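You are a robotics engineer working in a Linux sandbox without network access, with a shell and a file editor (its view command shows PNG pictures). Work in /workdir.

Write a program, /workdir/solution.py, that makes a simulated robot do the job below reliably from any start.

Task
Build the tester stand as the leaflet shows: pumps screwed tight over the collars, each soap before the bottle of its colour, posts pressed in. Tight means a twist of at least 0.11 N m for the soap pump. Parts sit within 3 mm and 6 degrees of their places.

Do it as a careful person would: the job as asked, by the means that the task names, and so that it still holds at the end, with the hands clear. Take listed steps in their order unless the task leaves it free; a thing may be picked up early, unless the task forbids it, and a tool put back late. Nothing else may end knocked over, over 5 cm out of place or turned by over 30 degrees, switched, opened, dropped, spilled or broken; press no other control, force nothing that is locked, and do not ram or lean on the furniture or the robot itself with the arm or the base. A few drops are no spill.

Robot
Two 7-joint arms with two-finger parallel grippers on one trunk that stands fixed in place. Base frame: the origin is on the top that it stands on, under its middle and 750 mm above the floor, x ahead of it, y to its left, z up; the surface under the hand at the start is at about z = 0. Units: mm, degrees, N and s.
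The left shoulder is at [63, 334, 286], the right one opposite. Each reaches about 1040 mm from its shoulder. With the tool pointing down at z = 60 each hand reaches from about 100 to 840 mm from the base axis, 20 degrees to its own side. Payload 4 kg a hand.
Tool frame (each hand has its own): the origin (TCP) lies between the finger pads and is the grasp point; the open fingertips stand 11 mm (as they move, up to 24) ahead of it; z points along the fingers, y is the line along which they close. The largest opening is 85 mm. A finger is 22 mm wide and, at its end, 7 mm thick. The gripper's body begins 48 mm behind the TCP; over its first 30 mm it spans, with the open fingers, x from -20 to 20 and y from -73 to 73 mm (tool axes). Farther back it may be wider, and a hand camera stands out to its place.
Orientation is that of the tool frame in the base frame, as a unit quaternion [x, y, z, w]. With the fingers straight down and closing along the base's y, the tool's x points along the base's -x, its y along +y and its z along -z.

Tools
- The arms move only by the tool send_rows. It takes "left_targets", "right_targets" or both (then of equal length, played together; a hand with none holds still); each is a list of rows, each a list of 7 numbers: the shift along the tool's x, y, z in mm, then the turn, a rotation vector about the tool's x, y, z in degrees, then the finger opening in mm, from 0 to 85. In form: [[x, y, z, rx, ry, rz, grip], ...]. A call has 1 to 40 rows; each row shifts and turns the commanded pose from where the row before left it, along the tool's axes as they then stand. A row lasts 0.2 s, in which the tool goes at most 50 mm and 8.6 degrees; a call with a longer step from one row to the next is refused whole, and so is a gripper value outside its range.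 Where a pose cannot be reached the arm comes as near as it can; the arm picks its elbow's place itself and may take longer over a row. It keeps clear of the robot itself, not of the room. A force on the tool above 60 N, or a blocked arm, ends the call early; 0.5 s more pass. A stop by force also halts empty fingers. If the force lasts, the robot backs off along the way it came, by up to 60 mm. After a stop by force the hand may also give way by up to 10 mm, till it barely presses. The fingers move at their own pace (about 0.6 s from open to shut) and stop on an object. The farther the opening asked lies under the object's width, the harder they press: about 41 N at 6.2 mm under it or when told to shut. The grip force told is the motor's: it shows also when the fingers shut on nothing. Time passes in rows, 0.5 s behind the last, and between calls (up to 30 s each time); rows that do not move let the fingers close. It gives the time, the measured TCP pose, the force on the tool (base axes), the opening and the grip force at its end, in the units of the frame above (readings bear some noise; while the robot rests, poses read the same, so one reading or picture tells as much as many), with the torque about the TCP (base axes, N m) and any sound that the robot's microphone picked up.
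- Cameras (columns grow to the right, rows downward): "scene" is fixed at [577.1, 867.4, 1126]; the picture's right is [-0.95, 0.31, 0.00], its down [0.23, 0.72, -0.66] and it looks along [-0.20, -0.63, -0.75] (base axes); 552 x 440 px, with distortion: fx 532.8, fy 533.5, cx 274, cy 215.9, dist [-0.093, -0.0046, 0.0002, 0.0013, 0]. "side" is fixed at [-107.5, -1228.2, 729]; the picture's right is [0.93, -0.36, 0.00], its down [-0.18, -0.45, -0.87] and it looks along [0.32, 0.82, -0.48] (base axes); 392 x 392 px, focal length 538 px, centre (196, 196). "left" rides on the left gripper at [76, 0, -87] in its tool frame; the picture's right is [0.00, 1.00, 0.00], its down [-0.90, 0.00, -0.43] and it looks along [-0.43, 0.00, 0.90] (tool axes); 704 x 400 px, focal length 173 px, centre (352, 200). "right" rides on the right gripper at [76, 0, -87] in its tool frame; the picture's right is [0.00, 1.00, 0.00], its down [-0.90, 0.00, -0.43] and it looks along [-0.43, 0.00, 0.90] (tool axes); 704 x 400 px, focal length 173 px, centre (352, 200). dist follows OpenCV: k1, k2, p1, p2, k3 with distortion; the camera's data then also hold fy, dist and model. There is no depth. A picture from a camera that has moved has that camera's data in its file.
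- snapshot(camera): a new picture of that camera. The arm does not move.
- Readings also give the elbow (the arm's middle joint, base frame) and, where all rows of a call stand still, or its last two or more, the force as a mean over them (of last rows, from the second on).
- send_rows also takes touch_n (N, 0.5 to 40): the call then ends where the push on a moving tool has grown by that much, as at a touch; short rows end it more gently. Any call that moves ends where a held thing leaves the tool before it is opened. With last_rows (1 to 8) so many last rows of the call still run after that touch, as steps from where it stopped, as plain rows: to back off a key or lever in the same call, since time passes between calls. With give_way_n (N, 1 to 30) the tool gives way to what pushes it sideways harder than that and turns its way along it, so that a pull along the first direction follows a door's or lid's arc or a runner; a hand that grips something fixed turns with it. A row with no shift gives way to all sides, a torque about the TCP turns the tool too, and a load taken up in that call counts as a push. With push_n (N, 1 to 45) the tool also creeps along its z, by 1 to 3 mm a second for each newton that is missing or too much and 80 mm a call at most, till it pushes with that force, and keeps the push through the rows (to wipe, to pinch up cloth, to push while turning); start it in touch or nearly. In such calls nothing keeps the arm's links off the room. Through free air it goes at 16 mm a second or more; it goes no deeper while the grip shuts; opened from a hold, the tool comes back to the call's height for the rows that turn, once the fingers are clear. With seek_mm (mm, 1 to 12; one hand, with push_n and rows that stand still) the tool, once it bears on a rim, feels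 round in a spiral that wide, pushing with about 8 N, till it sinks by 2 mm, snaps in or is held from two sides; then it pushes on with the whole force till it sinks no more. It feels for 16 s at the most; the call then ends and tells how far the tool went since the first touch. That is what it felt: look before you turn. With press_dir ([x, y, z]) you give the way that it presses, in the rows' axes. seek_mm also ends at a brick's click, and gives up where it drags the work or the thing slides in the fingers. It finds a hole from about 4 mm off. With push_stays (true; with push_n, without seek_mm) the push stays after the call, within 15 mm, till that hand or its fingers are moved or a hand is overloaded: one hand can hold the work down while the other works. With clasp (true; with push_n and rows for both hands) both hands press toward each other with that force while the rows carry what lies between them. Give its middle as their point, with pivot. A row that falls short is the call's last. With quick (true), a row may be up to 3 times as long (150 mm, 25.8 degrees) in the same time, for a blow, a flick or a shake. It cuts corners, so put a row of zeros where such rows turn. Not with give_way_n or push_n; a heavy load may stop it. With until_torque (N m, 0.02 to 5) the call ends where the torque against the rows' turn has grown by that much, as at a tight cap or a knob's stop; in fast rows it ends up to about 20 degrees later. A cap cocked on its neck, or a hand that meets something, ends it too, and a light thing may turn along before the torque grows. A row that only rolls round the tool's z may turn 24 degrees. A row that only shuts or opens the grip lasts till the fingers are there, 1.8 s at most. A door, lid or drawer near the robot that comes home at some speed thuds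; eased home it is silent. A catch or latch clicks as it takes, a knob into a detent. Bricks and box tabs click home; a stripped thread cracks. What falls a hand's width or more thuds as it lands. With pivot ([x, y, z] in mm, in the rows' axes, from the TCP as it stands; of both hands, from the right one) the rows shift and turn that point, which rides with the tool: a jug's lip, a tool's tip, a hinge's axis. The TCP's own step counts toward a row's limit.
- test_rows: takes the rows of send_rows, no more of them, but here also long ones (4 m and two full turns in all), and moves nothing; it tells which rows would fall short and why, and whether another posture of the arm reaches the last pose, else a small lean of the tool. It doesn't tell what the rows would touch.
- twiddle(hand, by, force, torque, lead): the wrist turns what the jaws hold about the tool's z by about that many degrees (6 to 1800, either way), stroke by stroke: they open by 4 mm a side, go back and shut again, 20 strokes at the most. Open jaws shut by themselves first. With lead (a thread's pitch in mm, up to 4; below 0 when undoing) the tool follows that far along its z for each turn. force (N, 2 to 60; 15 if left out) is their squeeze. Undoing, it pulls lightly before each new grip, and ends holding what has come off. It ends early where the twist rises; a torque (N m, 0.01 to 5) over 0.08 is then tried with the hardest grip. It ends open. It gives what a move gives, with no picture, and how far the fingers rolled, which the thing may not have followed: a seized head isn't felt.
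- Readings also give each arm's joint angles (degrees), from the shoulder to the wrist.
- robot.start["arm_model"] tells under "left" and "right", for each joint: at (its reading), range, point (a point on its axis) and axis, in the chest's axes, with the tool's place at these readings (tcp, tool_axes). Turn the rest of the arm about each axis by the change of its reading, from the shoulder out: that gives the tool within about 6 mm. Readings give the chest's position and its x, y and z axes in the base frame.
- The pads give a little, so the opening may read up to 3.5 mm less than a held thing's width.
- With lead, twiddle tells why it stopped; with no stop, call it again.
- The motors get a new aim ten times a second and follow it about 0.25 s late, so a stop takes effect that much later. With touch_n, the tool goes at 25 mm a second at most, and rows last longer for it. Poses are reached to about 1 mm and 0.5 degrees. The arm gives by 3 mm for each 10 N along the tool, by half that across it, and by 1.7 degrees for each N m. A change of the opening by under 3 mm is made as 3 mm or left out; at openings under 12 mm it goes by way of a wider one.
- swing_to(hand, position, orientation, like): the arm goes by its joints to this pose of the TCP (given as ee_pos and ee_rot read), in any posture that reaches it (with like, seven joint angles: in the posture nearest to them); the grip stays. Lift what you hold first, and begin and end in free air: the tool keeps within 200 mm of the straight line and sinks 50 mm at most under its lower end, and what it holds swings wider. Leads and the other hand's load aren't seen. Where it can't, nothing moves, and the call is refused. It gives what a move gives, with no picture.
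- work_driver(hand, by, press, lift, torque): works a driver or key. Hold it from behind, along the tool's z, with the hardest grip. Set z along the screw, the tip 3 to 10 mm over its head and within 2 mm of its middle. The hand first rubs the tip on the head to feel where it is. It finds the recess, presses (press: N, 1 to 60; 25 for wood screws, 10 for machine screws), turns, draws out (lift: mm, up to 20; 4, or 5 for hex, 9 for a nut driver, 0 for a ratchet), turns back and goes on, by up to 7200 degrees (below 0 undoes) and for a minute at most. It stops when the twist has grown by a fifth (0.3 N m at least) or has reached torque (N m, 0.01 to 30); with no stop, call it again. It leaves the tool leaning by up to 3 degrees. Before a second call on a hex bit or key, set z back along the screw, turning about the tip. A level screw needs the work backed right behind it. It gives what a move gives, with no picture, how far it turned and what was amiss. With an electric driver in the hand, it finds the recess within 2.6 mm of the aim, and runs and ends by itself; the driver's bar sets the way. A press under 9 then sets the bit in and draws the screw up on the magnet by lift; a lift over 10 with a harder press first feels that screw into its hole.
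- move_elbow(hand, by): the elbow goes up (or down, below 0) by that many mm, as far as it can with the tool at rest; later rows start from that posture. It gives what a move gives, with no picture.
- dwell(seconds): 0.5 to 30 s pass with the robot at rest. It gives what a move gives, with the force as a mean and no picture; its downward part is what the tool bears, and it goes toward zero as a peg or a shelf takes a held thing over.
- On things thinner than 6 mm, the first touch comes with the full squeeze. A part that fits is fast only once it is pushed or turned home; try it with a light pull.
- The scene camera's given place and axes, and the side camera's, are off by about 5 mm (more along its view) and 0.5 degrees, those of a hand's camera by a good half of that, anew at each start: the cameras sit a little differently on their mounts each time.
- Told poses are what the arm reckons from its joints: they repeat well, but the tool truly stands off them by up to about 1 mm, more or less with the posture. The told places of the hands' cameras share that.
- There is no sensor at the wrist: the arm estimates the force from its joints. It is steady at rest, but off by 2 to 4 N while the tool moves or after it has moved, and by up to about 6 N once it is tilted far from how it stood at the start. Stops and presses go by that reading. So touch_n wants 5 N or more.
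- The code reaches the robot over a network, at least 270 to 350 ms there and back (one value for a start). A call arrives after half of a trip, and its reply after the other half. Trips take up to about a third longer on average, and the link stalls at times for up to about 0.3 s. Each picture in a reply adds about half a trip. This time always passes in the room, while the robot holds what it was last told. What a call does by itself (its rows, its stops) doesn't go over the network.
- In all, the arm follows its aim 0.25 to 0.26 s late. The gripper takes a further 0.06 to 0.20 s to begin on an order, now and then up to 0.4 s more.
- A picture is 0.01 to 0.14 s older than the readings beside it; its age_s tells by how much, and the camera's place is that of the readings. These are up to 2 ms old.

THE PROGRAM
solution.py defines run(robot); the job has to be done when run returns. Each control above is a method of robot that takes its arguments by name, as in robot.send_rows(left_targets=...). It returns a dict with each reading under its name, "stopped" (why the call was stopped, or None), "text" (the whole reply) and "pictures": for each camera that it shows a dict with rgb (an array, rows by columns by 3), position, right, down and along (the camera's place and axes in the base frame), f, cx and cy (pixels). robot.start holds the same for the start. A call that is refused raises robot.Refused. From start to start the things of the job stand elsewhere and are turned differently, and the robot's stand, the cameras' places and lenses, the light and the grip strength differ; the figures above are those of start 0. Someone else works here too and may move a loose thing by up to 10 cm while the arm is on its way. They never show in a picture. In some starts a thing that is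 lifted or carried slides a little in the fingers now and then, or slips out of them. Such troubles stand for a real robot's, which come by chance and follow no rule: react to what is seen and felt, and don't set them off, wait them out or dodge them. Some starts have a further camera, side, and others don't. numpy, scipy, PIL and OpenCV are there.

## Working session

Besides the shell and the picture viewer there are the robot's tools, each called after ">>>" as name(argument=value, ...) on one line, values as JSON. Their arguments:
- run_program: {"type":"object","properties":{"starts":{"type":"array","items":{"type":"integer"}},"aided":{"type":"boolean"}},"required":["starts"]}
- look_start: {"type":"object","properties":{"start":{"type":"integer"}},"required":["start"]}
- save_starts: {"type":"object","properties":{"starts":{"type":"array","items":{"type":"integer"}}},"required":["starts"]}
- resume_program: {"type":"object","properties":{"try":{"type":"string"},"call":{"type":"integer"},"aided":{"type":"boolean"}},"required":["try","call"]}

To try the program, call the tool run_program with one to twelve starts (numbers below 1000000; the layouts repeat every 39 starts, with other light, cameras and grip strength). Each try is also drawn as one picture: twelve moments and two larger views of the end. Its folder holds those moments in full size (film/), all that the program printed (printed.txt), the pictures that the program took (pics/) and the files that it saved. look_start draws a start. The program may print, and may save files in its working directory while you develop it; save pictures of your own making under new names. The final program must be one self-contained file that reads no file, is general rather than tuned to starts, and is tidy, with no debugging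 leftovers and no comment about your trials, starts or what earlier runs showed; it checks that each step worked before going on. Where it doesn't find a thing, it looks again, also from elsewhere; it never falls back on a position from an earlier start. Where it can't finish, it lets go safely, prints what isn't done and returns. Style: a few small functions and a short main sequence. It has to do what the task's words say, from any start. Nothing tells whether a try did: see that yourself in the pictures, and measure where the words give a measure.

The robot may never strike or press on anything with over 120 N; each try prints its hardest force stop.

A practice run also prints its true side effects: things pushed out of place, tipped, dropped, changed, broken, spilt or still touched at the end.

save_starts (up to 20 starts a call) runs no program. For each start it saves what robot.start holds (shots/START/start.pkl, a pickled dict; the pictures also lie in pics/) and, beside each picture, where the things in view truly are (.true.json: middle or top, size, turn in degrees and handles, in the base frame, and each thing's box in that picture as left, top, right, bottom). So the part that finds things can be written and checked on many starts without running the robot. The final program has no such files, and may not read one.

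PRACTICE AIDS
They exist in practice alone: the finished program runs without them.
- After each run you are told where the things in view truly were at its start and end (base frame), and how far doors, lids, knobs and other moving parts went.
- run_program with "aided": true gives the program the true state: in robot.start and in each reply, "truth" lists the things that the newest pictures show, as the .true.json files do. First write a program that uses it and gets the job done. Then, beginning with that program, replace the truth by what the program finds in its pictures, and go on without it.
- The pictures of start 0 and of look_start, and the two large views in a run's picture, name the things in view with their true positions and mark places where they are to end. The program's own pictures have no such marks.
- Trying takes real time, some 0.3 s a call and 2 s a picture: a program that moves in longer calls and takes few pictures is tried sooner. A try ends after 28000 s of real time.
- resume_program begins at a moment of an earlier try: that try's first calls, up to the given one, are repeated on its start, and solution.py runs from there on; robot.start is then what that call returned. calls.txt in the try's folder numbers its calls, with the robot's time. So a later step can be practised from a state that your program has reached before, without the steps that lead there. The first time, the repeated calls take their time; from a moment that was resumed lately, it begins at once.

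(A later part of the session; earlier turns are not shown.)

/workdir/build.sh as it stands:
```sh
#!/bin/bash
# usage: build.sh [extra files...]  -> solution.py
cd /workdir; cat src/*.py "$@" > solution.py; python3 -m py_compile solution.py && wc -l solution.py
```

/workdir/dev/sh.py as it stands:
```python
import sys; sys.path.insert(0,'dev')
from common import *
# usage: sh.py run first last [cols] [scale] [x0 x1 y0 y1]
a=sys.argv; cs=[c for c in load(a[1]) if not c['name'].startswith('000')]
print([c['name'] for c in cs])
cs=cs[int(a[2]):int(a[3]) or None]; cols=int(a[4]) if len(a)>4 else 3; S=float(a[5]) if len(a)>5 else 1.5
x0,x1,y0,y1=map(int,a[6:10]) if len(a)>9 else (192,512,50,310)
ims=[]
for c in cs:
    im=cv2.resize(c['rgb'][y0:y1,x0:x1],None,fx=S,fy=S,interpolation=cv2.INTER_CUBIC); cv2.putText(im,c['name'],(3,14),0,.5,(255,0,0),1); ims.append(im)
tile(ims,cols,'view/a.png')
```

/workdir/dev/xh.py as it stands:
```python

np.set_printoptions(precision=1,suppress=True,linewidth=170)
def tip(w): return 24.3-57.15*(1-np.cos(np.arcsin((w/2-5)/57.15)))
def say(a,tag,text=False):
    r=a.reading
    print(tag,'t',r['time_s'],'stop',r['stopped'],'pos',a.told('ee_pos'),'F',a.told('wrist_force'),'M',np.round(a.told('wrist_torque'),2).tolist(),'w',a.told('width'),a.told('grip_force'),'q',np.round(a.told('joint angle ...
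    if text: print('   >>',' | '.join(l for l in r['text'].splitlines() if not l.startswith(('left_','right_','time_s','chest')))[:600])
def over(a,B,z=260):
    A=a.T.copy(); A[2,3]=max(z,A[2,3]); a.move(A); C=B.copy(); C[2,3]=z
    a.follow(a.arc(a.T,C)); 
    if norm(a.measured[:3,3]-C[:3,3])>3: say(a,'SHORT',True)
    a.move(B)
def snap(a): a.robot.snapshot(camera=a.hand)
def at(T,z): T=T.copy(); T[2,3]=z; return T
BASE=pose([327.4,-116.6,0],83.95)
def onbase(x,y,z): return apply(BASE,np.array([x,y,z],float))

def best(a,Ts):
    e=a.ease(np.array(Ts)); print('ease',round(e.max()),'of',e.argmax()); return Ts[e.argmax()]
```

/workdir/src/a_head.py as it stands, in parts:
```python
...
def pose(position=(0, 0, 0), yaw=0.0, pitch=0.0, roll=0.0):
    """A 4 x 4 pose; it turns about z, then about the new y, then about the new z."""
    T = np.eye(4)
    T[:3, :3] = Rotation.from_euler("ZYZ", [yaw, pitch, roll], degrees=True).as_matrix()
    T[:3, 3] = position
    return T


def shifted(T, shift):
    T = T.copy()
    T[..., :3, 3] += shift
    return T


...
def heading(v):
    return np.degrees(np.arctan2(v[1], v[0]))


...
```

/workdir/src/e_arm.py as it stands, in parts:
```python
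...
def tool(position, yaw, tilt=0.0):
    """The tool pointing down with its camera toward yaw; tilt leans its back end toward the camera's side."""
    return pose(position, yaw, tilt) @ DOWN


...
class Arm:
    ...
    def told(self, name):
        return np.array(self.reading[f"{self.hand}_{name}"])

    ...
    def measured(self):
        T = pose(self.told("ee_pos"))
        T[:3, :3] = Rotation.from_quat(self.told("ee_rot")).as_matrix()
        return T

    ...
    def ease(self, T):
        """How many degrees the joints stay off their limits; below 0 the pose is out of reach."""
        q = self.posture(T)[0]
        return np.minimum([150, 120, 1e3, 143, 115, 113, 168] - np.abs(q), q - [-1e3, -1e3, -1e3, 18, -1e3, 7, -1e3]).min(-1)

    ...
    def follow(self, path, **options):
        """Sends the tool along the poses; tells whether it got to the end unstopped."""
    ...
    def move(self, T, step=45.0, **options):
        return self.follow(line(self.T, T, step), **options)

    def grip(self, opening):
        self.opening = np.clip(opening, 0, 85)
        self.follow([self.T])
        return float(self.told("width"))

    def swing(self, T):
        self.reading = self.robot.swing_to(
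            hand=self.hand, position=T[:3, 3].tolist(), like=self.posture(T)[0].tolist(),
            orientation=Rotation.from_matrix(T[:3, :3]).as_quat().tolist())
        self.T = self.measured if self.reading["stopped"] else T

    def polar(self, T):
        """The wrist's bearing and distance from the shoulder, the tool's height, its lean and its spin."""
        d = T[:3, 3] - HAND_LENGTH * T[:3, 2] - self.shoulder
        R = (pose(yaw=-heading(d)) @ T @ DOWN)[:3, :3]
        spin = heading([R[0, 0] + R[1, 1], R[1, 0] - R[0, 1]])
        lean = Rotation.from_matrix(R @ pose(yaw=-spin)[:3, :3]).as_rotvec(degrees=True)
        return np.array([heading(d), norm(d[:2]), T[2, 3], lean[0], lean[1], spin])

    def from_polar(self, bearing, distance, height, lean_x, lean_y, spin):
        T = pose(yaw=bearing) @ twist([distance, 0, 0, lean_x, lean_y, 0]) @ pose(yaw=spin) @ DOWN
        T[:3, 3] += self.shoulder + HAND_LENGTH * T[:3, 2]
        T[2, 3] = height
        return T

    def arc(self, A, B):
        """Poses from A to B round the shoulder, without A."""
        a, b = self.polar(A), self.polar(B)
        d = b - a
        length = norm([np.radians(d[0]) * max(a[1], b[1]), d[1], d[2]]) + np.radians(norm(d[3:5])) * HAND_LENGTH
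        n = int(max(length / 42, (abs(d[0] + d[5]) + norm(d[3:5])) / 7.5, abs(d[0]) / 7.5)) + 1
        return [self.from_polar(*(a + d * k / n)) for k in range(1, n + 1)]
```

>>> resume_program(try="010_start0", call=56)

```text
start 0: the program ran to its end; ended at 137 s after 13 calls; force stops 0; side effects: none; picture: runs/011_start0/film.png
truly, at the start (base frame, mm): tester stand base middle [328.0, -116.0, 18.0], turned 84.0 degrees; ginger tester bottle middle [191.0, 422.0, 46.0], turned 128.0 degrees; tester collar middle [256.0, 334.0, 5.0], turned -77.0 degrees; soap dish middle [154.0, -68.0, 9.0], turned -102.0 degrees; round ginger soap middle [284.0, -424.0, 11.0], turned 176.0 degrees; lotus tester bottle middle [326.0, 163.0, 46.0], turned -105.0 degrees; tester collar middle [149.0, 81.0, 5.0], turned 65.0 degrees; soap dish middle [336.0, -519.0, 9.0], turned -158.0 degrees; round lotus soap middle [536.0, -341.0, 11.0], turned -17.0 degrees; seaweed tester bottle middle [180.0, 147.0, 46.0], turned 87.0 degrees; tester collar middle [60.0, 194.0, 5.0], turned 10.0 degrees; soap dish middle [233.0, -349.0, 9.0], turned -27.0 degrees; round seaweed soap middle [223.0, -513.0, 11.0], turned -66.0 degrees; scent strip holder middle [421.0, -459.0, 37.0], turned 32.0 degrees; hand care sign middle [465.0, -370.0, 36.0], turned -90.0 degrees; soap pump middle [232.0, 266.0, 12.0], turned -37.0 degrees
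truly, at the end (base frame, mm): tester stand base middle [328.0, -116.0, 18.0], turned 84.0 degrees; ginger tester bottle middle [191.0, 422.0, 46.0], turned 128.0 degrees; tester collar middle [256.0, 334.0, 5.0], turned -77.0 degrees; soap dish middle [154.0, -68.0, 9.0], turned -102.0 degrees; round ginger soap middle [284.0, -424.0, 11.0], turned 176.0 degrees; lotus tester bottle middle [305.0, -148.0, 58.0], turned -97.0 degrees; tester collar middle [305.0, -149.0, 87.0], turned 159.0 degrees; soap dish middle [336.0, -519.0, 9.0], turned -158.0 degrees; round lotus soap middle [536.0, -341.0, 11.0], turned -17.0 degrees; seaweed tester bottle middle [181.0, 147.0, 46.0], turned 87.0 degrees; tester collar middle [60.0, 194.0, 5.0], turned 10.0 degrees; soap dish middle [233.0, -349.0, 9.0], turned -27.0 degrees; round seaweed soap middle [223.0, -513.0, 11.0], turned -66.0 degrees; scent strip holder middle [421.0, -459.0, 37.0], turned 32.0 degrees; hand care sign middle [465.0, -370.0, 36.0], turned -90.0 degrees; soap pump middle [301.0, -150.0, 87.0], turned -76.0 degrees
a t 118.4 stop None pos [ 314.3 -159.2  184.8] F [-0.1 -1.8 -1.7] M [0.44, 0.26, -0.02] w 28.7 41.0 q [-25  40 -31 111 -26  70 -40]  
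b t 122.5 stop None pos [ 314.4 -158.8  135.7] F [-1.9 -2.5 -1.1] M [0.4, 0.08, -0.15] w 28.7 41.1 q [-24  47 -30 112 -24  63 -37]  
c t 125.7 stop stopped in row 9 (right hand): the force on the tool changed by as much as was asked; the commanded pose now lies on the row's line, as far along as the tool got pos [ 314.7 -158.6  124.2] F [ 0.  -1.2  0.7] M [0.35, 0.16, 0.2] w 28.7 39.9 q [-24  48 -30 112 -24  61 -36]  
cap bottom z [ 306.  -147.8  103.4]
look t 136.4 stop None pos [ 304.9 -147.7  180. ] F [-0.5  0.2  0.9] M [0.13, -0.07, 0.05] w 44.9 0.1 q [  4  13 -38 121  11  49 -54]
```

```bash
cd /workdir; python3 dev/sh.py 011_start0 -5 0;  tail -1 runs/011_start0/calls.txt
```

```text
['074_right', '076_right', '079_right', '081_right', '083_right', '090_right']
69 136.8 s snapshot
```

View /workdir/view/a.png

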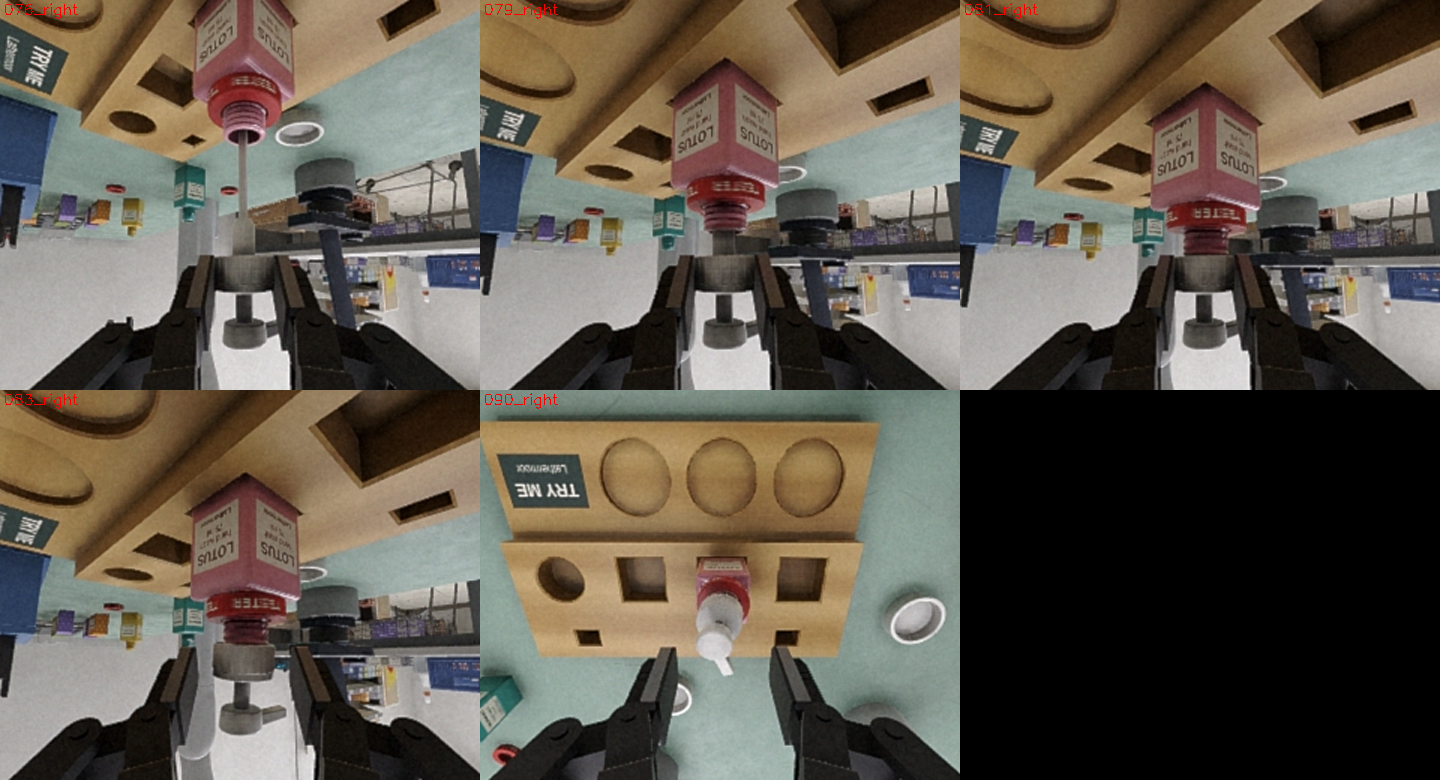

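```bash
cd /workdir; cat > dev/x1.py <<'EOF'
def run(robot):
    L,R=Arm(robot,'left'),Arm(robot,'right'); R.opening=42
    c=onbase(-34,19,0); z=129.5; yaw=14+180
    print(R.ease(tool(c+[0,0,z],yaw)),R.polar(tool(c+[0,0,z],yaw)),R.polar(R.T))
    yaw=14
    for stroke in range(6):
        G=tool(c+[0,0,z],yaw)
        R.follow(R.arc(R.T,at(G,185))); R.move(G,step=5,touch_n=8); R.grip(0); say(R,'grip')
        if stroke==0: snap(R)
        stop=False
        for k in range(6 if stroke<9 else 1):
            R.follow([R.T@pose(yaw=10*j) for j in (1,2,3)],push_n=5,until_torque=0.15); 
            print('  ',stroke,k,R.told('ee_pos'),round(heading(R.measured[:,0])),R.told('wrist_force'),R.told('wrist_torque')[2],R.reading['stopped'] or '', R.reading.get('sound',''))
            if R.reading['stopped']: stop=True; say(R,'stop',True); break
        z=R.T[2,3]; snap(R)
        R.grip(42); R.move(at(R.T,185))
        if stop: break
    snap(R)
EOF
./build.sh dev/xh.py dev/x1.py
```

```text
510 solution.py
```

>>> resume_program(try="011_start0", call=69)

```text
start 0: the program ran to its end; ended at 176 s after 26 calls; force stops 0; side effects: none; picture: runs/012_start0/film.png
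truly, at the start (base frame, mm): tester stand base middle [328.0, -116.0, 18.0], turned 84.0 degrees; ginger tester bottle middle [191.0, 422.0, 46.0], turned 128.0 degrees; tester collar middle [256.0, 334.0, 5.0], turned -77.0 degrees; soap dish middle [154.0, -68.0, 9.0], turned -102.0 degrees; round ginger soap middle [284.0, -424.0, 11.0], turned 176.0 degrees; lotus tester bottle middle [326.0, 163.0, 46.0], turned -105.0 degrees; tester collar middle [149.0, 81.0, 5.0], turned 65.0 degrees; soap dish middle [336.0, -519.0, 9.0], turned -158.0 degrees; round lotus soap middle [536.0, -341.0, 11.0], turned -17.0 degrees; seaweed tester bottle middle [180.0, 147.0, 46.0], turned 87.0 degrees; tester collar middle [60.0, 194.0, 5.0], turned 10.0 degrees; soap dish middle [233.0, -349.0, 9.0], turned -27.0 degrees; round seaweed soap middle [223.0, -513.0, 11.0], turned -66.0 degrees; scent strip holder middle [421.0, -459.0, 37.0], turned 32.0 degrees; hand care sign middle [465.0, -370.0, 36.0], turned -90.0 degrees; soap pump middle [232.0, 266.0, 12.0], turned -37.0 degrees
truly, at the end (base frame, mm): tester stand base middle [328.0, -116.0, 18.0], turned 84.0 degrees; ginger tester bottle middle [191.0, 422.0, 46.0], turned 128.0 degrees; tester collar middle [256.0, 334.0, 5.0], turned -77.0 degrees; soap dish middle [154.0, -68.0, 9.0], turned -102.0 degrees; round ginger soap middle [284.0, -424.0, 11.0], turned 176.0 degrees; lotus tester bottle middle [306.0, -148.0, 58.0], turned -96.0 degrees; tester collar middle [306.0, -148.0, 87.0], turned 153.0 degrees; soap dish middle [336.0, -519.0, 9.0], turned -158.0 degrees; round lotus soap middle [536.0, -341.0, 11.0], turned -17.0 degrees; seaweed tester bottle middle [181.0, 147.0, 46.0], turned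 87.0 degrees; tester collar middle [60.0, 194.0, 5.0], turned 10.0 degrees; soap dish middle [233.0, -349.0, 9.0], turned -27.0 degrees; round seaweed soap middle [223.0, -513.0, 11.0], turned -66.0 degrees; scent strip holder middle [421.0, -459.0, 37.0], turned 32.0 degrees; hand care sign middle [465.0, -370.0, 36.0], turned -90.0 degrees; soap pump middle [310.0, -148.0, 81.0], turned 97.0 degrees
10.554214318883169 [ 36.6 304.9 129.5   0.    0.  157.4] [ 36.6 304.6 179.6   0.    0.  -42.5]
grip t 143.2 stop None pos [ 304.9 -148.6  130. ] F [-0.9  0.2  1.8] M [0.07, -0.02, 0.17] w 29.2 41.2 q [  5  21 -39 126  21  39 -45]  
   0 0 [ 305.2 -148.1  127.4] -16 [-2.6  1.1  0.4] -0.04  
   0 1 [ 304.9 -148.2  127. ] -46 [ 0.  -0.4  1.8] -0.02  
   0 2 [ 305.7 -148.3  126.7] -76 [-1.4  0.2  5.1] 0.13  
   0 3 [ 305.5 -148.2  126.3] -106 [-2.9 -1.8  7.6] 0.07  
   0 4 [ 305.8 -148.4  126.2] -136 [-0.9 -1.2  3.6] 0.1  
   0 5 [ 305.6 -148.8  125.9] -166 [-1.  -0.1  4.2] 0.0  
grip t 164.3 stop None pos [ 304.9 -151.   161.4] F [-2.9 -3.  17.8] M [0.21, 0.1, 0.11] w 0.0 30.8 q [  81   82  131  126  -58  116 -175]  
   1 0 [ 304.9 -152.4  161.1] 128 [-2.6 -2.6 15.3] 0.1  
   1 1 [ 304.3 -153.2  161.2] 128 [-3.2 -2.5 15.8] 0.06  
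   1 2 [ 303.8 -153.7  161.1] 128 [-2.6 -0.6 14.2] 0.08  
   1 3 [ 303.3 -154.4  160.6] 127 [-1.6  1.1 14.6] 0.09  
   1 4 [ 302.9 -155.6  160.9] 127 [-2.3  2.1 14. ] 0.0  
   1 5 [ 302.5 -157.1  160.8] 126 [-0.3 -0.5 -0.1] 0.06 stopped in row 2 (right hand): the held thing left the tool; the commanded pose is now the measured one 
stop t 171.7 stop stopped in row 2 (right hand): the held thing left the tool; the commanded pose is now the measured one pos [ 302.5 -157.1  160.8] F [-0.3 -0.5 -0.1] M [0.12, 0.06, 0.06] w 0.0 25.9 q [  80   83  132  127  -57  117 -175]  
   >> right hand out of reach, approached as far as the arm can: row 1 (row 1: joint 6, 7 at its end (1 is at the shoulder); short by 0.0 mm and 10.0 degrees) | right joints allow a turn about the tool's z of: [0.0, -360.0] | stopped in row 2 (right hand): the held thing left the tool; the commanded pose is now the measured one
```

```bash
cd /workdir; cat > dev/x1.py <<'EOF'
def run(robot):
    L,R=Arm(robot,'left'),Arm(robot,'right'); R.opening=42
    c=onbase(-34,19,0); z=129.5; yaw=14
    for stroke in range(7):
        G=tool(c+[0,0,z],yaw)
        R.follow(R.arc(R.T,at(G,185))); R.move(G,step=5,touch_n=8); R.grip(0); say(R,'grip')
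        stop=False
        if stroke==0: snap(R)
        for k in range(2 if stroke==0 else 4):
            d=34 if stroke==0 else 45
            R.follow([R.T@pose(yaw=d/5*j) for j in range(1,6)],push_n=5,until_torque=0.15); 
            print('  ',stroke,k,R.told('ee_pos'),round(heading(R.measured[:,0])),R.told('wrist_force'),R.told('wrist_torque')[2],R.reading['stopped'] or '', R.reading.get('sound',''))
            if R.reading['stopped']: stop=True; say(R,'stop',True); break
        z=R.T[2,3]; yaw=heading(R.T[:,0])+180; snap(R)
        if stop: break
        R.grip(42); R.move(at(R.T,185))
    for tq in (.1,.15,.2):
        R.follow([R.T@pose(yaw=1.*j) for j in range(1,25)],until_torque=tq); say(R,f'tq {tq} yaw {heading(R.measured[:,0]):.1f}',True)
    R.grip(42); say(R,'open'); R.move(at(R.T,185))
    snap(R)
EOF
./build.sh dev/xh.py dev/x1.py
```

```text
512 solution.py
```

>>> resume_program(try="011_start0", call=69)

```text
start 0: the program ran to its end; ended at 188 s after 23 calls; force stops 0; side effects: none; picture: runs/013_start0/film.png
truly, at the start (base frame, mm): tester stand base middle [328.0, -116.0, 18.0], turned 84.0 degrees; ginger tester bottle middle [191.0, 422.0, 46.0], turned 128.0 degrees; tester collar middle [256.0, 334.0, 5.0], turned -77.0 degrees; soap dish middle [154.0, -68.0, 9.0], turned -102.0 degrees; round ginger soap middle [284.0, -424.0, 11.0], turned 176.0 degrees; lotus tester bottle middle [326.0, 163.0, 46.0], turned -105.0 degrees; tester collar middle [149.0, 81.0, 5.0], turned 65.0 degrees; soap dish middle [336.0, -519.0, 9.0], turned -158.0 degrees; round lotus soap middle [536.0, -341.0, 11.0], turned -17.0 degrees; seaweed tester bottle middle [180.0, 147.0, 46.0], turned 87.0 degrees; tester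 collar middle [60.0, 194.0, 5.0], turned 10.0 degrees; soap dish middle [233.0, -349.0, 9.0], turned -27.0 degrees; round seaweed soap middle [223.0, -513.0, 11.0], turned -66.0 degrees; scent strip holder middle [421.0, -459.0, 37.0], turned 32.0 degrees; hand care sign middle [465.0, -370.0, 36.0], turned -90.0 degrees; soap pump middle [232.0, 266.0, 12.0], turned -37.0 degrees
truly, at the end (base frame, mm): tester stand base middle [328.0, -116.0, 18.0], turned 84.0 degrees; ginger tester bottle middle [191.0, 422.0, 46.0], turned 128.0 degrees; tester collar middle [256.0, 334.0, 5.0], turned -77.0 degrees; soap dish middle [154.0, -68.0, 9.0], turned -102.0 degrees; round ginger soap middle [284.0, -424.0, 11.0], turned 176.0 degrees; lotus tester bottle middle [305.0, -148.0, 58.0], turned -97.0 degrees; tester collar middle [305.0, -149.0, 87.0], turned 158.0 degrees; soap dish middle [336.0, -519.0, 9.0], turned -158.0 degrees; round lotus soap middle [536.0, -341.0, 11.0], turned -17.0 degrees; seaweed tester bottle middle [181.0, 147.0, 46.0], turned 87.0 degrees; tester collar middle [60.0, 194.0, 5.0], turned 10.0 degrees; soap dish middle [233.0, -349.0, 9.0], turned -27.0 degrees; round seaweed soap middle [223.0, -513.0, 11.0], turned -66.0 degrees; scent strip holder middle [421.0, -459.0, 37.0], turned 32.0 degrees; hand care sign middle [465.0, -370.0, 36.0], turned -90.0 degrees; soap pump middle [306.0, -153.0, 80.0], turned 12.0 degrees
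grip t 143.7 stop None pos [ 305.  -148.7  130. ] F [-0.6 -0.1  2. ] M [-0.02, -0.03, 0.11] w 29.2 40.4 q [  5  21 -39 126  21  39 -45]  
   0 0 [ 305.9 -147.9  126.9] -21 [-3.4  1.2  4.2] 0.13  
   0 1 [ 306.  -148.1  126.6] -55 [-1.5  1.2  5.3] 0.06  
grip t 162.6 stop None pos [ 305.1 -148.4  124.2] F [-2.8  0.5 -0.1] M [0.07, -0.51, 0.14] w 28.7 40.2 q [ -2  25 -49 126  29  41  58]  
   1 0 [ 305.6 -148.1  123.9] 81 [-2.5  1.3  4.8] 0.05  
   1 1 [ 305.5 -148.   123.6] 36 [-0.3 -1.7  6. ] -0.07  
   1 2 [ 305.5 -148.6  123. ] -9 [-1.5  0.9  5.7] -0.13  
   1 3 [ 305.3 -148.8  122.9] -25 [ 0.3 -1.2  1.8] -0.06 stopped in row 3 (right hand): the torque grew by the amount asked; the commanded pose is now the measured one 
stop t 170.7 stop stopped in row 3 (right hand): the torque grew by the amount asked; the commanded pose is now the measured one pos [ 305.3 -148.8  122.9] F [ 0.3 -1.2  1.8] M [0.35, 0.14, -0.06] w 28.7 40.3 q [ 30  17  -8 127   3  36 -64]  
   >> right joints allow a turn about the tool's z of: [200.0, -320.0] | stopped in row 3 (right hand): the torque grew by the amount asked; the commanded pose is now the measured one
tq 0.1 yaw -28.4 t 173.6 stop stopped in row 5 (right hand): the torque grew by the amount asked; the commanded pose is now the measured one pos [ 305.4 -148.7  122.9] F [-1.8 -1.4  0.7] M [0.16, -0.2, 0.16] w 28.7 41.1 q [ 30  17  -7 127   3  35 -68]  
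   >> right joints allow a turn about the tool's z of: [200.0, -330.0] | stopped in row 5 (right hand): the torque grew by the amount asked; the commanded pose is now the measured one
tq 0.15 yaw -52.1 t 179.2 stop None pos [ 305.8 -148.6  122.7] F [-2.2  1.6  1. ] M [-0.06, -0.31, 0.06] w 28.7 40.4 q [ 35  17  -1 128   0  35 -88]  
   >> right joints allow a turn about the tool's z of: [170.0, -350.0]
tq 0.2 yaw -76.4 t 184.9 stop None pos [ 305.8 -149.   122.6] F [ 0.7 -2.3  0.5] M [0.42, -0.06, -0.01] w 28.7 41.0 q [  40   17    5  128   -3   35 -108]  
   >> right joints allow a turn about the tool's z of: [150.0, -360.0]
open t 186.3 stop None pos [ 305.9 -148.9  122.5] F [ 0.6 -2.2  0.4] M [0.41, -0.01, -0.03] w 42.0 0.1 q [  40   17    5  128   -3   35 -108]
```

```bash
cd /workdir; cat > dev/x1.py <<'EOF'
def run(robot):
    L,R=Arm(robot,'left'),Arm(robot,'right'); R.opening=42
    c=onbase(-34,19,0); z=122.5; yaw=-77+180
    for stroke in range(4):
        G=tool(c+[0,0,z],yaw)
        R.follow(R.arc(R.T,at(G,185))); R.move(G,step=5,touch_n=8); R.grip(0); say(R,'grip')
        out=[]
        for k in range(12):
            R.follow([R.T@pose([0,0,j*3/72],yaw=5*j) for j in range(1,4)]); 
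            out.append(f"{R.told('wrist_torque')[2]:.2f}/{R.told('wrist_force')[2]:.0f}")
            if R.reading['stopped'] or 'sound' in R.reading['text'] or 'heard' in R.reading['text']: say(R,f'k {k}',True)
        print(stroke,' '.join(out),R.told('ee_pos'))
        z=R.T[2,3]; yaw=heading(R.T[:,0])+180; snap(R)
        R.grip(42); R.move(at(R.T,185))
    snap(R)
EOF
./build.sh dev/xh.py dev/x1.py; tail -1 runs/013_start0/calls.txt
```

```text
507 solution.py
92 187.9 s snapshot
```

>>> resume_program(try="013_start0", call=92)

```text
start 0: the program ran to its end; ended at 319 s after 73 calls; force stops 0; side effects: none; picture: runs/014_start0/film.png
truly, at the start (base frame, mm): tester stand base middle [328.0, -116.0, 18.0], turned 84.0 degrees; ginger tester bottle middle [191.0, 422.0, 46.0], turned 128.0 degrees; tester collar middle [256.0, 334.0, 5.0], turned -77.0 degrees; soap dish middle [154.0, -68.0, 9.0], turned -102.0 degrees; round ginger soap middle [284.0, -424.0, 11.0], turned 176.0 degrees; lotus tester bottle middle [326.0, 163.0, 46.0], turned -105.0 degrees; tester collar middle [149.0, 81.0, 5.0], turned 65.0 degrees; soap dish middle [336.0, -519.0, 9.0], turned -158.0 degrees; round lotus soap middle [536.0, -341.0, 11.0], turned -17.0 degrees; seaweed tester bottle middle [180.0, 147.0, 46.0], turned 87.0 degrees; tester collar middle [60.0, 194.0, 5.0], turned 10.0 degrees; soap dish middle [233.0, -349.0, 9.0], turned -27.0 degrees; round seaweed soap middle [223.0, -513.0, 11.0], turned -66.0 degrees; scent strip holder middle [421.0, -459.0, 37.0], turned 32.0 degrees; hand care sign middle [465.0, -370.0, 36.0], turned -90.0 degrees; soap pump middle [232.0, 266.0, 12.0], turned -37.0 degrees
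truly, at the end (base frame, mm): tester stand base middle [348.0, -107.0, 18.0], turned 85.0 degrees; ginger tester bottle middle [191.0, 422.0, 46.0], turned 128.0 degrees; tester collar middle [256.0, 334.0, 5.0], turned -77.0 degrees; soap dish middle [154.0, -68.0, 9.0], turned -102.0 degrees; round ginger soap middle [284.0, -424.0, 11.0], turned 176.0 degrees; lotus tester bottle middle [326.0, -139.0, 58.0], turned -94.0 degrees; tester collar middle [326.0, -140.0, 87.0], turned 161.0 degrees; soap dish middle [336.0, -519.0, 9.0], turned -158.0 degrees; round lotus soap middle [536.0, -341.0, 11.0], turned -17.0 degrees; seaweed tester bottle middle [181.0, 147.0, 46.0], turned 87.0 degrees; tester collar middle [60.0, 194.0, 5.0], turned 10.0 degrees; soap dish middle [233.0, -349.0, 9.0], turned -27.0 degrees; round seaweed soap middle [223.0, -513.0, 11.0], turned -66.0 degrees; scent strip holder middle [421.0, -459.0, 37.0], turned 32.0 degrees; hand care sign middle [465.0, -370.0, 36.0], turned -90.0 degrees; soap pump middle [322.0, -138.0, 76.0], turned -109.0 degrees
grip t 198.8 stop None pos [ 305.6 -148.9  122.1] F [ 0.3 -0.6  0.7] M [0.19, 0.08, -0.16] w 28.7 41.2 q [ 21  18 -18 127  10  36  56]  
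0 -0.09/0 0.01/-1 -0.02/-2 0.06/0 -0.01/-0 0.02/2 0.12/2 0.00/1 0.14/0 0.23/0 0.07/-2 0.02/-2 [ 304.9 -148.7  122.1]
grip t 231.2 stop None pos [ 305.1 -148.8  123.1] F [ 1.5 -1.2  0.1] M [0.19, 0.31, 0.11] w 28.7 41.0 q [ 40  17   5 128  -2  35  69]  
1 -0.04/0 -0.03/0 -0.03/1 0.01/-0 -0.04/0 0.06/-0 0.05/-1 -0.24/1 -0.05/1 0.12/1 -0.03/-0 0.07/0 [ 305.1 -148.7  122.4]
grip t 264.1 stop None pos [ 305.5 -148.6  122.8] F [-1.3 -1.4  0.9] M [0.19, -0.19, 0.02] w 28.7 41.0 q [ 56  18  24 128 -12  37  80]  
2 0.04/2 0.13/1 -0.07/1 -0.05/2 -0.07/-2 0.11/-0 0.02/0 0.34/0 0.24/-2 0.56/1 0.28/-2 0.59/0 [ 306.4 -149.   123.1]
grip t 296.2 stop None pos [ 305.8 -148.3  123.3] F [-0.8 -0.4  2.6] M [0.05, -0.1, 0.07] w 28.7 40.6 q [ 66  19  37 128 -18  38  87]  
k 5 t 305.4 stop stopped in row 3 (right hand): the held thing left the tool; the commanded pose is now the measured one pos [ 298.3 -149.3  122.5] F [-3.7 -2.6 -1. ] M [0.42, -0.06, 0.15] w 0.0 33.5 q [ 84  26  63 129 -34  45  16]  
   >> right joints allow a turn about the tool's z of: [240.0, -290.0] | stopped in row 3 (right hand): the held thing left the tool; the commanded pose is now the measured one
3 0.33/1 0.52/5 0.44/7 -0.17/4 -0.02/7 0.15/-1 0.16/0 0.00/1 0.10/5 0.12/1 0.08/2 0.01/1 [ 296.8 -148.2  122.7]
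```

```bash
cd /workdir; python3 dev/sh.py 014_start0 -6 0 3 2.5 272 432 150 310; grep -n snapshot runs/014_start0/calls.txt | tail -6
```

```text
['122_right', '140_right', '161_right', '181_right', '201_right', '204_right']
92:92 187.9 s snapshot
108:108 217.4 s snapshot
126:126 249.5 s snapshot
144:144 282.5 s snapshot
162:162 314.7 s snapshot
165:165 318.5 s snapshot
```

View /workdir/view/a.png

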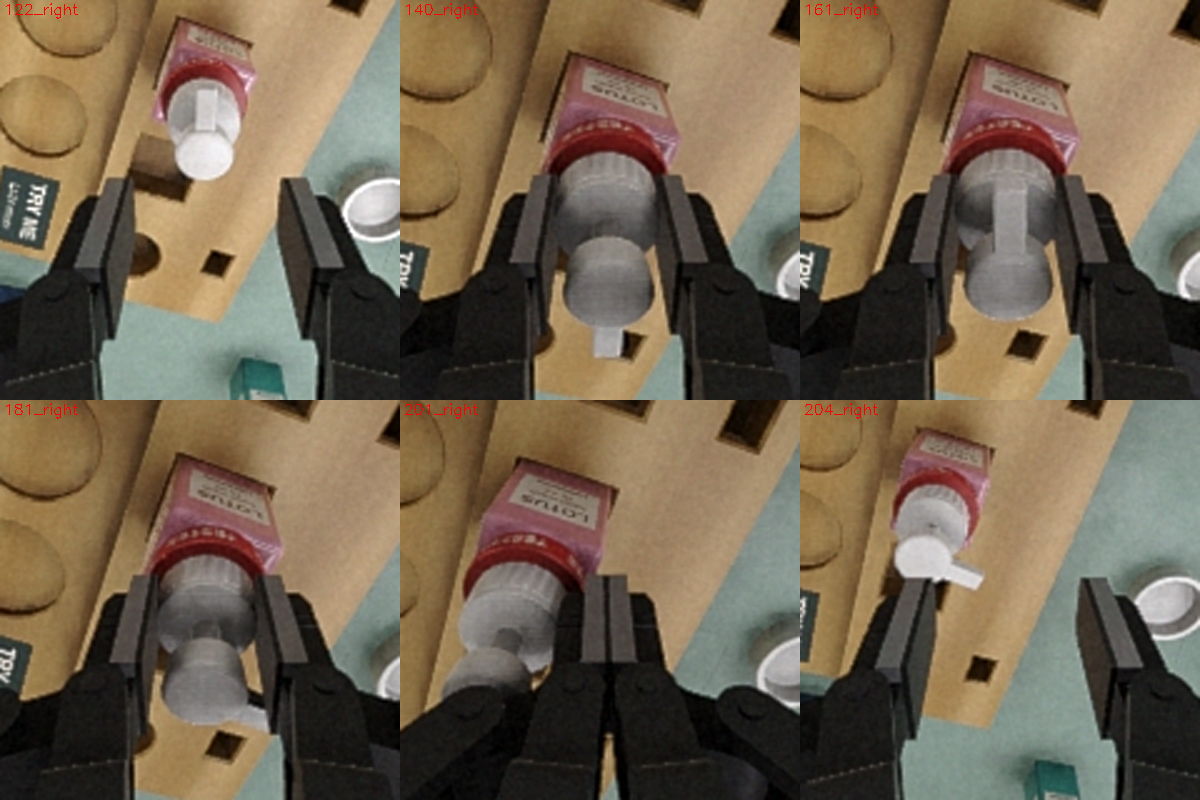

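```bash
cd /workdir; cat > dev/x1.py <<'EOF'
def run(robot):
    L,R=Arm(robot,'left'),Arm(robot,'right'); R.opening=42
    c=onbase(-34,19,0); z=122.5; yaw=heading(R.T[:,0])+180
    R.grip(42); R.move(at(R.T,185))
    R.reading=robot.move_elbow(hand='right',by=200); say(R,'elbow',True)
    G=tool(c+[0,0,z],yaw)
    R.follow(R.arc(R.T,at(G,185))); R.move(G,step=5,touch_n=8); say(R,f'at {heading(R.measured[:,0]):.1f}')
    for by in (40,60,40,30):
        R.reading=robot.twiddle(hand='right',by=by,force=15,torque=0.18,lead=3); R.T=R.measured; say(R,f'tw {heading(R.measured[:,0]):.1f}',True); snap(R)
    print({k:v for k,v in R.reading.items() if k not in ('text','pictures') and not k.startswith(('left','right','chest'))})
EOF
./build.sh dev/xh.py dev/x1.py
```

```text
502 solution.py
```

>>> resume_program(try="014_start0", call=126)

```text
start 0: the program ran to its end; ended at 303 s after 13 calls; force stops 0; side effects: none; picture: runs/015_start0/film.png
truly, at the start (base frame, mm): tester stand base middle [328.0, -116.0, 18.0], turned 84.0 degrees; ginger tester bottle middle [191.0, 422.0, 46.0], turned 128.0 degrees; tester collar middle [256.0, 334.0, 5.0], turned -77.0 degrees; soap dish middle [154.0, -68.0, 9.0], turned -102.0 degrees; round ginger soap middle [284.0, -424.0, 11.0], turned 176.0 degrees; lotus tester bottle middle [326.0, 163.0, 46.0], turned -105.0 degrees; tester collar middle [149.0, 81.0, 5.0], turned 65.0 degrees; soap dish middle [336.0, -519.0, 9.0], turned -158.0 degrees; round lotus soap middle [536.0, -341.0, 11.0], turned -17.0 degrees; seaweed tester bottle middle [180.0, 147.0, 46.0], turned 87.0 degrees; tester collar middle [60.0, 194.0, 5.0], turned 10.0 degrees; soap dish middle [233.0, -349.0, 9.0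], turned -27.0 degrees; round seaweed soap middle [223.0, -513.0, 11.0], turned -66.0 degrees; scent strip holder middle [421.0, -459.0, 37.0], turned 32.0 degrees; hand care sign middle [465.0, -370.0, 36.0], turned -90.0 degrees; soap pump middle [232.0, 266.0, 12.0], turned -37.0 degrees
truly, at the end (base frame, mm): tester stand base middle [328.0, -116.0, 18.0], turned 84.0 degrees; ginger tester bottle middle [191.0, 422.0, 46.0], turned 128.0 degrees; tester collar middle [256.0, 334.0, 5.0], turned -77.0 degrees; soap dish middle [154.0, -68.0, 9.0], turned -102.0 degrees; round ginger soap middle [284.0, -424.0, 11.0], turned 176.0 degrees; lotus tester bottle middle [305.0, -148.0, 58.0], turned -95.0 degrees; tester collar middle [305.0, -149.0, 87.0], turned 160.0 degrees; soap dish middle [336.0, -519.0, 9.0], turned -158.0 degrees; round lotus soap middle [536.0, -341.0, 11.0], turned -17.0 degrees; seaweed tester bottle middle [181.0, 147.0, 46.0], turned 87.0 degrees; tester collar middle [60.0, 194.0, 5.0], turned 10.0 degrees; soap dish middle [233.0, -349.0, 9.0], turned -27.0 degrees; round seaweed soap middle [223.0, -513.0, 11.0], turned -66.0 degrees; scent strip holder middle [421.0, -459.0, 37.0], turned 32.0 degrees; hand care sign middle [465.0, -370.0, 36.0], turned -90.0 degrees; soap pump middle [300.0, -147.0, 76.0], turned -102.0 degrees
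elbow t 254.3 stop None pos [ 305.9 -148.8  184.9] F [-1.7 -1.7  0.3] M [0.12, -0.28, -0.23] w 42.0 0.1 q [  73   11   43  123   -9   50 -102]  
   >> right hand out of reach, approached as far as the arm can: row 1
at 102.9 t 263.7 stop None pos [ 305.3 -148.8  122.8] F [-0.3  1.   0. ] M [-0.12, -0.13, 0.0] w 42.0 0.0 q [ 46  17  12 128  -6  36  73]  
tw 62.9 t 269.8 stop None pos [ 305.6 -148.8  122.5] F [-0.7 -0.7  0.4] M [0.17, 0.01, 0.09] w 44.0 0.1 q [ 47  17  13 128  -7  36  34]  
   >> fingers rolled: 40.0 | strokes: 1
tw 2.9 t 276.7 stop None pos [ 305.  -148.3  122.1] F [-2.  -0.6  0.1] M [0.19, -0.29, -0.01] w 44.0 0.0 q [ 51  17  18 128  -9  36 -23]  
   >> fingers rolled: 60.0 | strokes: 1
tw -16.0 t 289.6 stop the twist at the wrist rose to the torque asked for pos [ 304.9 -148.2  121.9] F [-0.7 -1.8 -0.2] M [0.43, -0.04, 0.03] w 44.0 0.1 q [ 54  18  22 128 -11  36 -40]  
   >> fingers rolled: 11.0 | strokes: 2 | stopped: the twist at the wrist rose to the torque asked for
tw -24.2 t 302.4 stop the twist at the wrist rose to the torque asked for pos [ 304.6 -147.8  121.9] F [ 0.5  1.  -0.6] M [-0.12, 0.05, -0.06] w 43.5 0.1 q [ 56  18  24 128 -12  36 -47]  
   >> fingers rolled: 2.0 | strokes: 2 | stopped: the twist at the wrist rose to the torque asked for
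{'stopped': 'the twist at the wrist rose to the torque asked for', 'time_s': 302.4, 'fingers rolled': 2.0, 'strokes': 2}
```

```bash
cd /workdir; python3 dev/sh.py 015_start0 -4 0 4 2.2 272 432 150 310
```

```text
['163_right', '171_right', '174_right', '176_right', '179_right']
```

View /workdir/view/a.png

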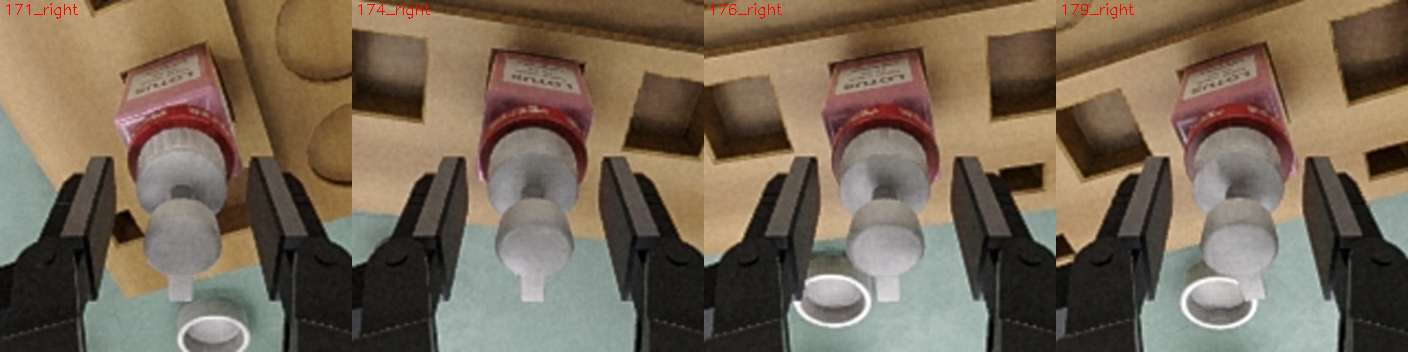

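```bash
cd /workdir; cat > dev/x1.py <<'EOF'
def run(robot):
    L,R=Arm(robot,'left'),Arm(robot,'right'); R.opening=42
    c=onbase(-34,19,0); z=129.5; yaw=14
    G=tool(c+[0,0,z],yaw)
    R.follow(R.arc(R.T,at(G,185))); R.move(G,step=5,touch_n=8); R.grip(0); R.move(at(R.T,z+10)); R.move(tool(c+[0,0,z+10],120)); R.move(at(R.T,z-8),step=2,touch_n=5); say(R,'set',True)
    R.grip(42)
    for k,by in enumerate((120,60,180,90,90,90,90,90,90,90,90)):
        if R.polar(R.T)[5]-by<-120:
            z=R.T[2,3]; R.opening=44; R.move(at(R.T,185)); G=tool(c+[0,0,z],heading(R.T[:,0])+180); R.follow(R.arc(R.T,at(G,185))); R.move(G,step=5,touch_n=8)
        R.reading=robot.twiddle(hand='right',by=by,force=15,torque=0.18,lead=3); R.T=R.measured; print(by,f'{heading(R.measured[:,0]):.1f}',R.T[2,3].round(1),R.reading['stopped'],R.reading['fingers rolled'],R.reading['strokes'],R.reading['time_s']); snap(R)
        if R.reading['stopped']: break
EOF
./build.sh dev/xh.py dev/x1.py
```

```text
503 solution.py
```

>>> resume_program(try="011_start0", call=69)

```text
start 0: the program ran to its end; ended at 268 s after 35 calls; force stops 0; side effects: none; picture: runs/016_start0/film.png
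truly, at the start (base frame, mm): tester stand base middle [328.0, -116.0, 18.0], turned 84.0 degrees; ginger tester bottle middle [191.0, 422.0, 46.0], turned 128.0 degrees; tester collar middle [256.0, 334.0, 5.0], turned -77.0 degrees; soap dish middle [154.0, -68.0, 9.0], turned -102.0 degrees; round ginger soap middle [284.0, -424.0, 11.0], turned 176.0 degrees; lotus tester bottle middle [326.0, 163.0, 46.0], turned -105.0 degrees; tester collar middle [149.0, 81.0, 5.0], turned 65.0 degrees; soap dish middle [336.0, -519.0, 9.0], turned -158.0 degrees; round lotus soap middle [536.0, -341.0, 11.0], turned -17.0 degrees; seaweed tester bottle middle [180.0, 147.0, 46.0], turned 87.0 degrees; tester collar middle [60.0, 194.0, 5.0], turned 10.0 degrees; soap dish middle [233.0, -349.0, 9.0], turned -27.0 degrees; round seaweed soap middle [223.0, -513.0, 11.0], turned -66.0 degrees; scent strip holder middle [421.0, -459.0, 37.0], turned 32.0 degrees; hand care sign middle [465.0, -370.0, 36.0], turned -90.0 degrees; soap pump middle [232.0, 266.0, 12.0], turned -37.0 degrees
truly, at the end (base frame, mm): tester stand base middle [328.0, -116.0, 18.0], turned 84.0 degrees; ginger tester bottle middle [191.0, 422.0, 46.0], turned 128.0 degrees; tester collar middle [256.0, 334.0, 5.0], turned -77.0 degrees; soap dish middle [154.0, -68.0, 9.0], turned -102.0 degrees; round ginger soap middle [284.0, -424.0, 11.0], turned 176.0 degrees; lotus tester bottle middle [306.0, -148.0, 58.0], turned -94.0 degrees; tester collar middle [306.0, -149.0, 87.0], turned 162.0 degrees; soap dish middle [336.0, -519.0, 9.0], turned -158.0 degrees; round lotus soap middle [536.0, -341.0, 11.0], turned -17.0 degrees; seaweed tester bottle middle [181.0, 147.0, 46.0], turned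 87.0 degrees; tester collar middle [60.0, 194.0, 5.0], turned 10.0 degrees; soap dish middle [233.0, -349.0, 9.0], turned -27.0 degrees; round seaweed soap middle [223.0, -513.0, 11.0], turned -66.0 degrees; scent strip holder middle [421.0, -459.0, 37.0], turned 32.0 degrees; hand care sign middle [465.0, -370.0, 36.0], turned -90.0 degrees; soap pump middle [307.0, -153.0, 76.0], turned 23.0 degrees
set t 151.3 stop stopped in row 10 (right hand): the force on the tool changed by as much as was asked; the commanded pose now lies on the row's line, as far along as the tool got pos [ 304.9 -148.6  126.8] F [-2.6 -0.8  1.6] M [0.05, -0.18, 0.04] w 28.7 40.9 q [-12  34 -68 126  43  49  37]  
   >> right joints allow a turn about the tool's z of: [350.0, -180.0] | stopped in row 10 (right hand): the force on the tool changed by as much as was asked; the commanded pose now lies on the row's line, as far along as the tool got
120 -0.3 125.6 None 120.0 2 161.2
60 -60.4 125.2 None 60.0 1 168.5
180 -60.3 123.3 None 180.0 2 189.3
90 29.8 123.6 None 90.0 2 208.2
90 -60.4 123.1 None 90.0 2 216.3
90 29.7 121.6 None 90.0 2 235.3
90 -60.2 120.8 None 90.0 2 243.6
90 109.0 121.6 the twist at the wrist rose to the torque asked for 2.0 2 267.0
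```

```bash
cd /workdir; python3 dev/sh.py 016_start0 1 0 5 1.7 272 432 150 310
```

```text
['093_right', '105_right', '107_right', '115_right', '121_right', '124_right', '130_right', '132_right', '139_right']
```

View /workdir/view/a.png

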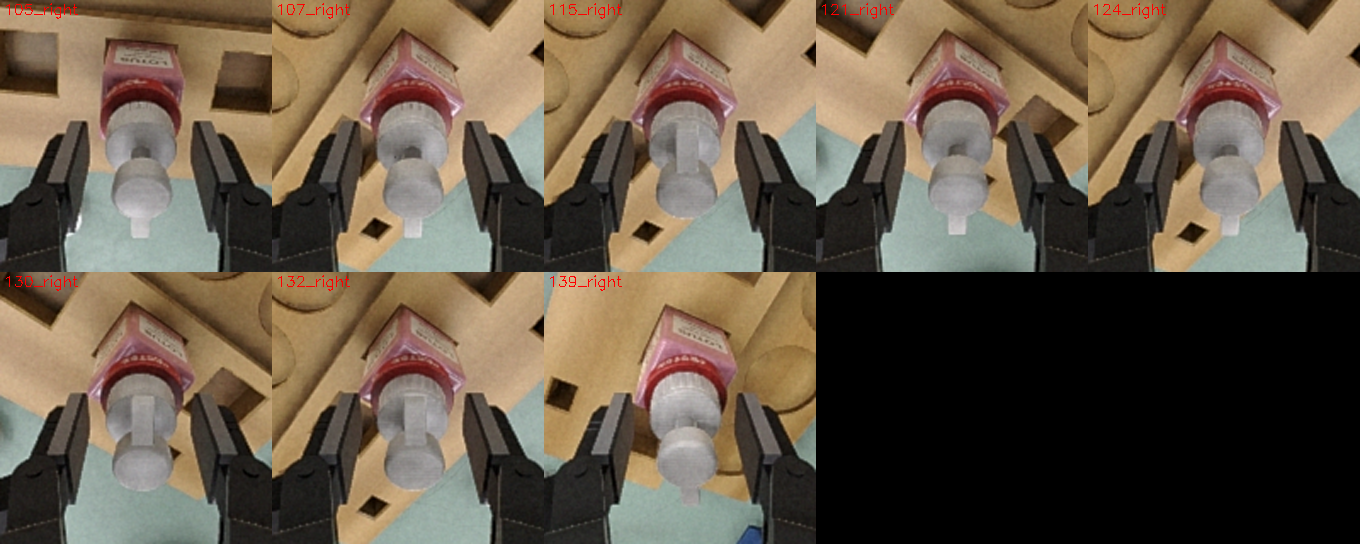

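```bash
cd /workdir
cat > dev/x1.py <<'EOF'
def run(robot):
    L,R=Arm(robot,'left'),Arm(robot,'right')
    R.move(at(R.T,335)); R.swing(R.from_polar(-40,350,335,0,0,0)); R.follow(R.arc(R.T,R.from_polar(-80,260,335,0,0,0)))
    L.swing(L.from_polar(-35,400,335,0,0,0))
    for src,x in (((404.5,161.1),-100),((403.7,114.7),100)):
        G=tool([*src,143],-91.3); L.opening=45
        over(L,at(G,200),300); snap(L); L.move(G,touch_n=8); print(L.grip(0)); say(L,'grip'); snap(L)
        L.move(at(G,245),step=20); say(L,'lift'); snap(L)
        P=tool(onbase(x,79,200),83.95-180)
        over(L,P,300); snap(L)
        if x<0:
            over(R,tool(onbase(x,79,110)+[60,-170,0],110,-35),250); snap(R); R.follow(R.arc(R.T,at(R.T,300))); R.follow(R.arc(R.T,R.from_polar(-80,260,335,0,0,0)))
        L.move(at(P,140),step=2,touch_n=6); say(L,'touch',True); snap(L)
        for f in (10,15,20,25,30):
            L.follow([L.T]*6,push_n=f); say(L,f'push {f}',f==30)
        snap(L); L.move(shifted(L.T,[0,0,4]),step=1,touch_n=5); say(L,'pull')
        L.grip(45); L.move(at(P,230)); snap(L)
EOF
./build.sh dev/xh.py dev/x1.py
```

```text
509 solution.py
```

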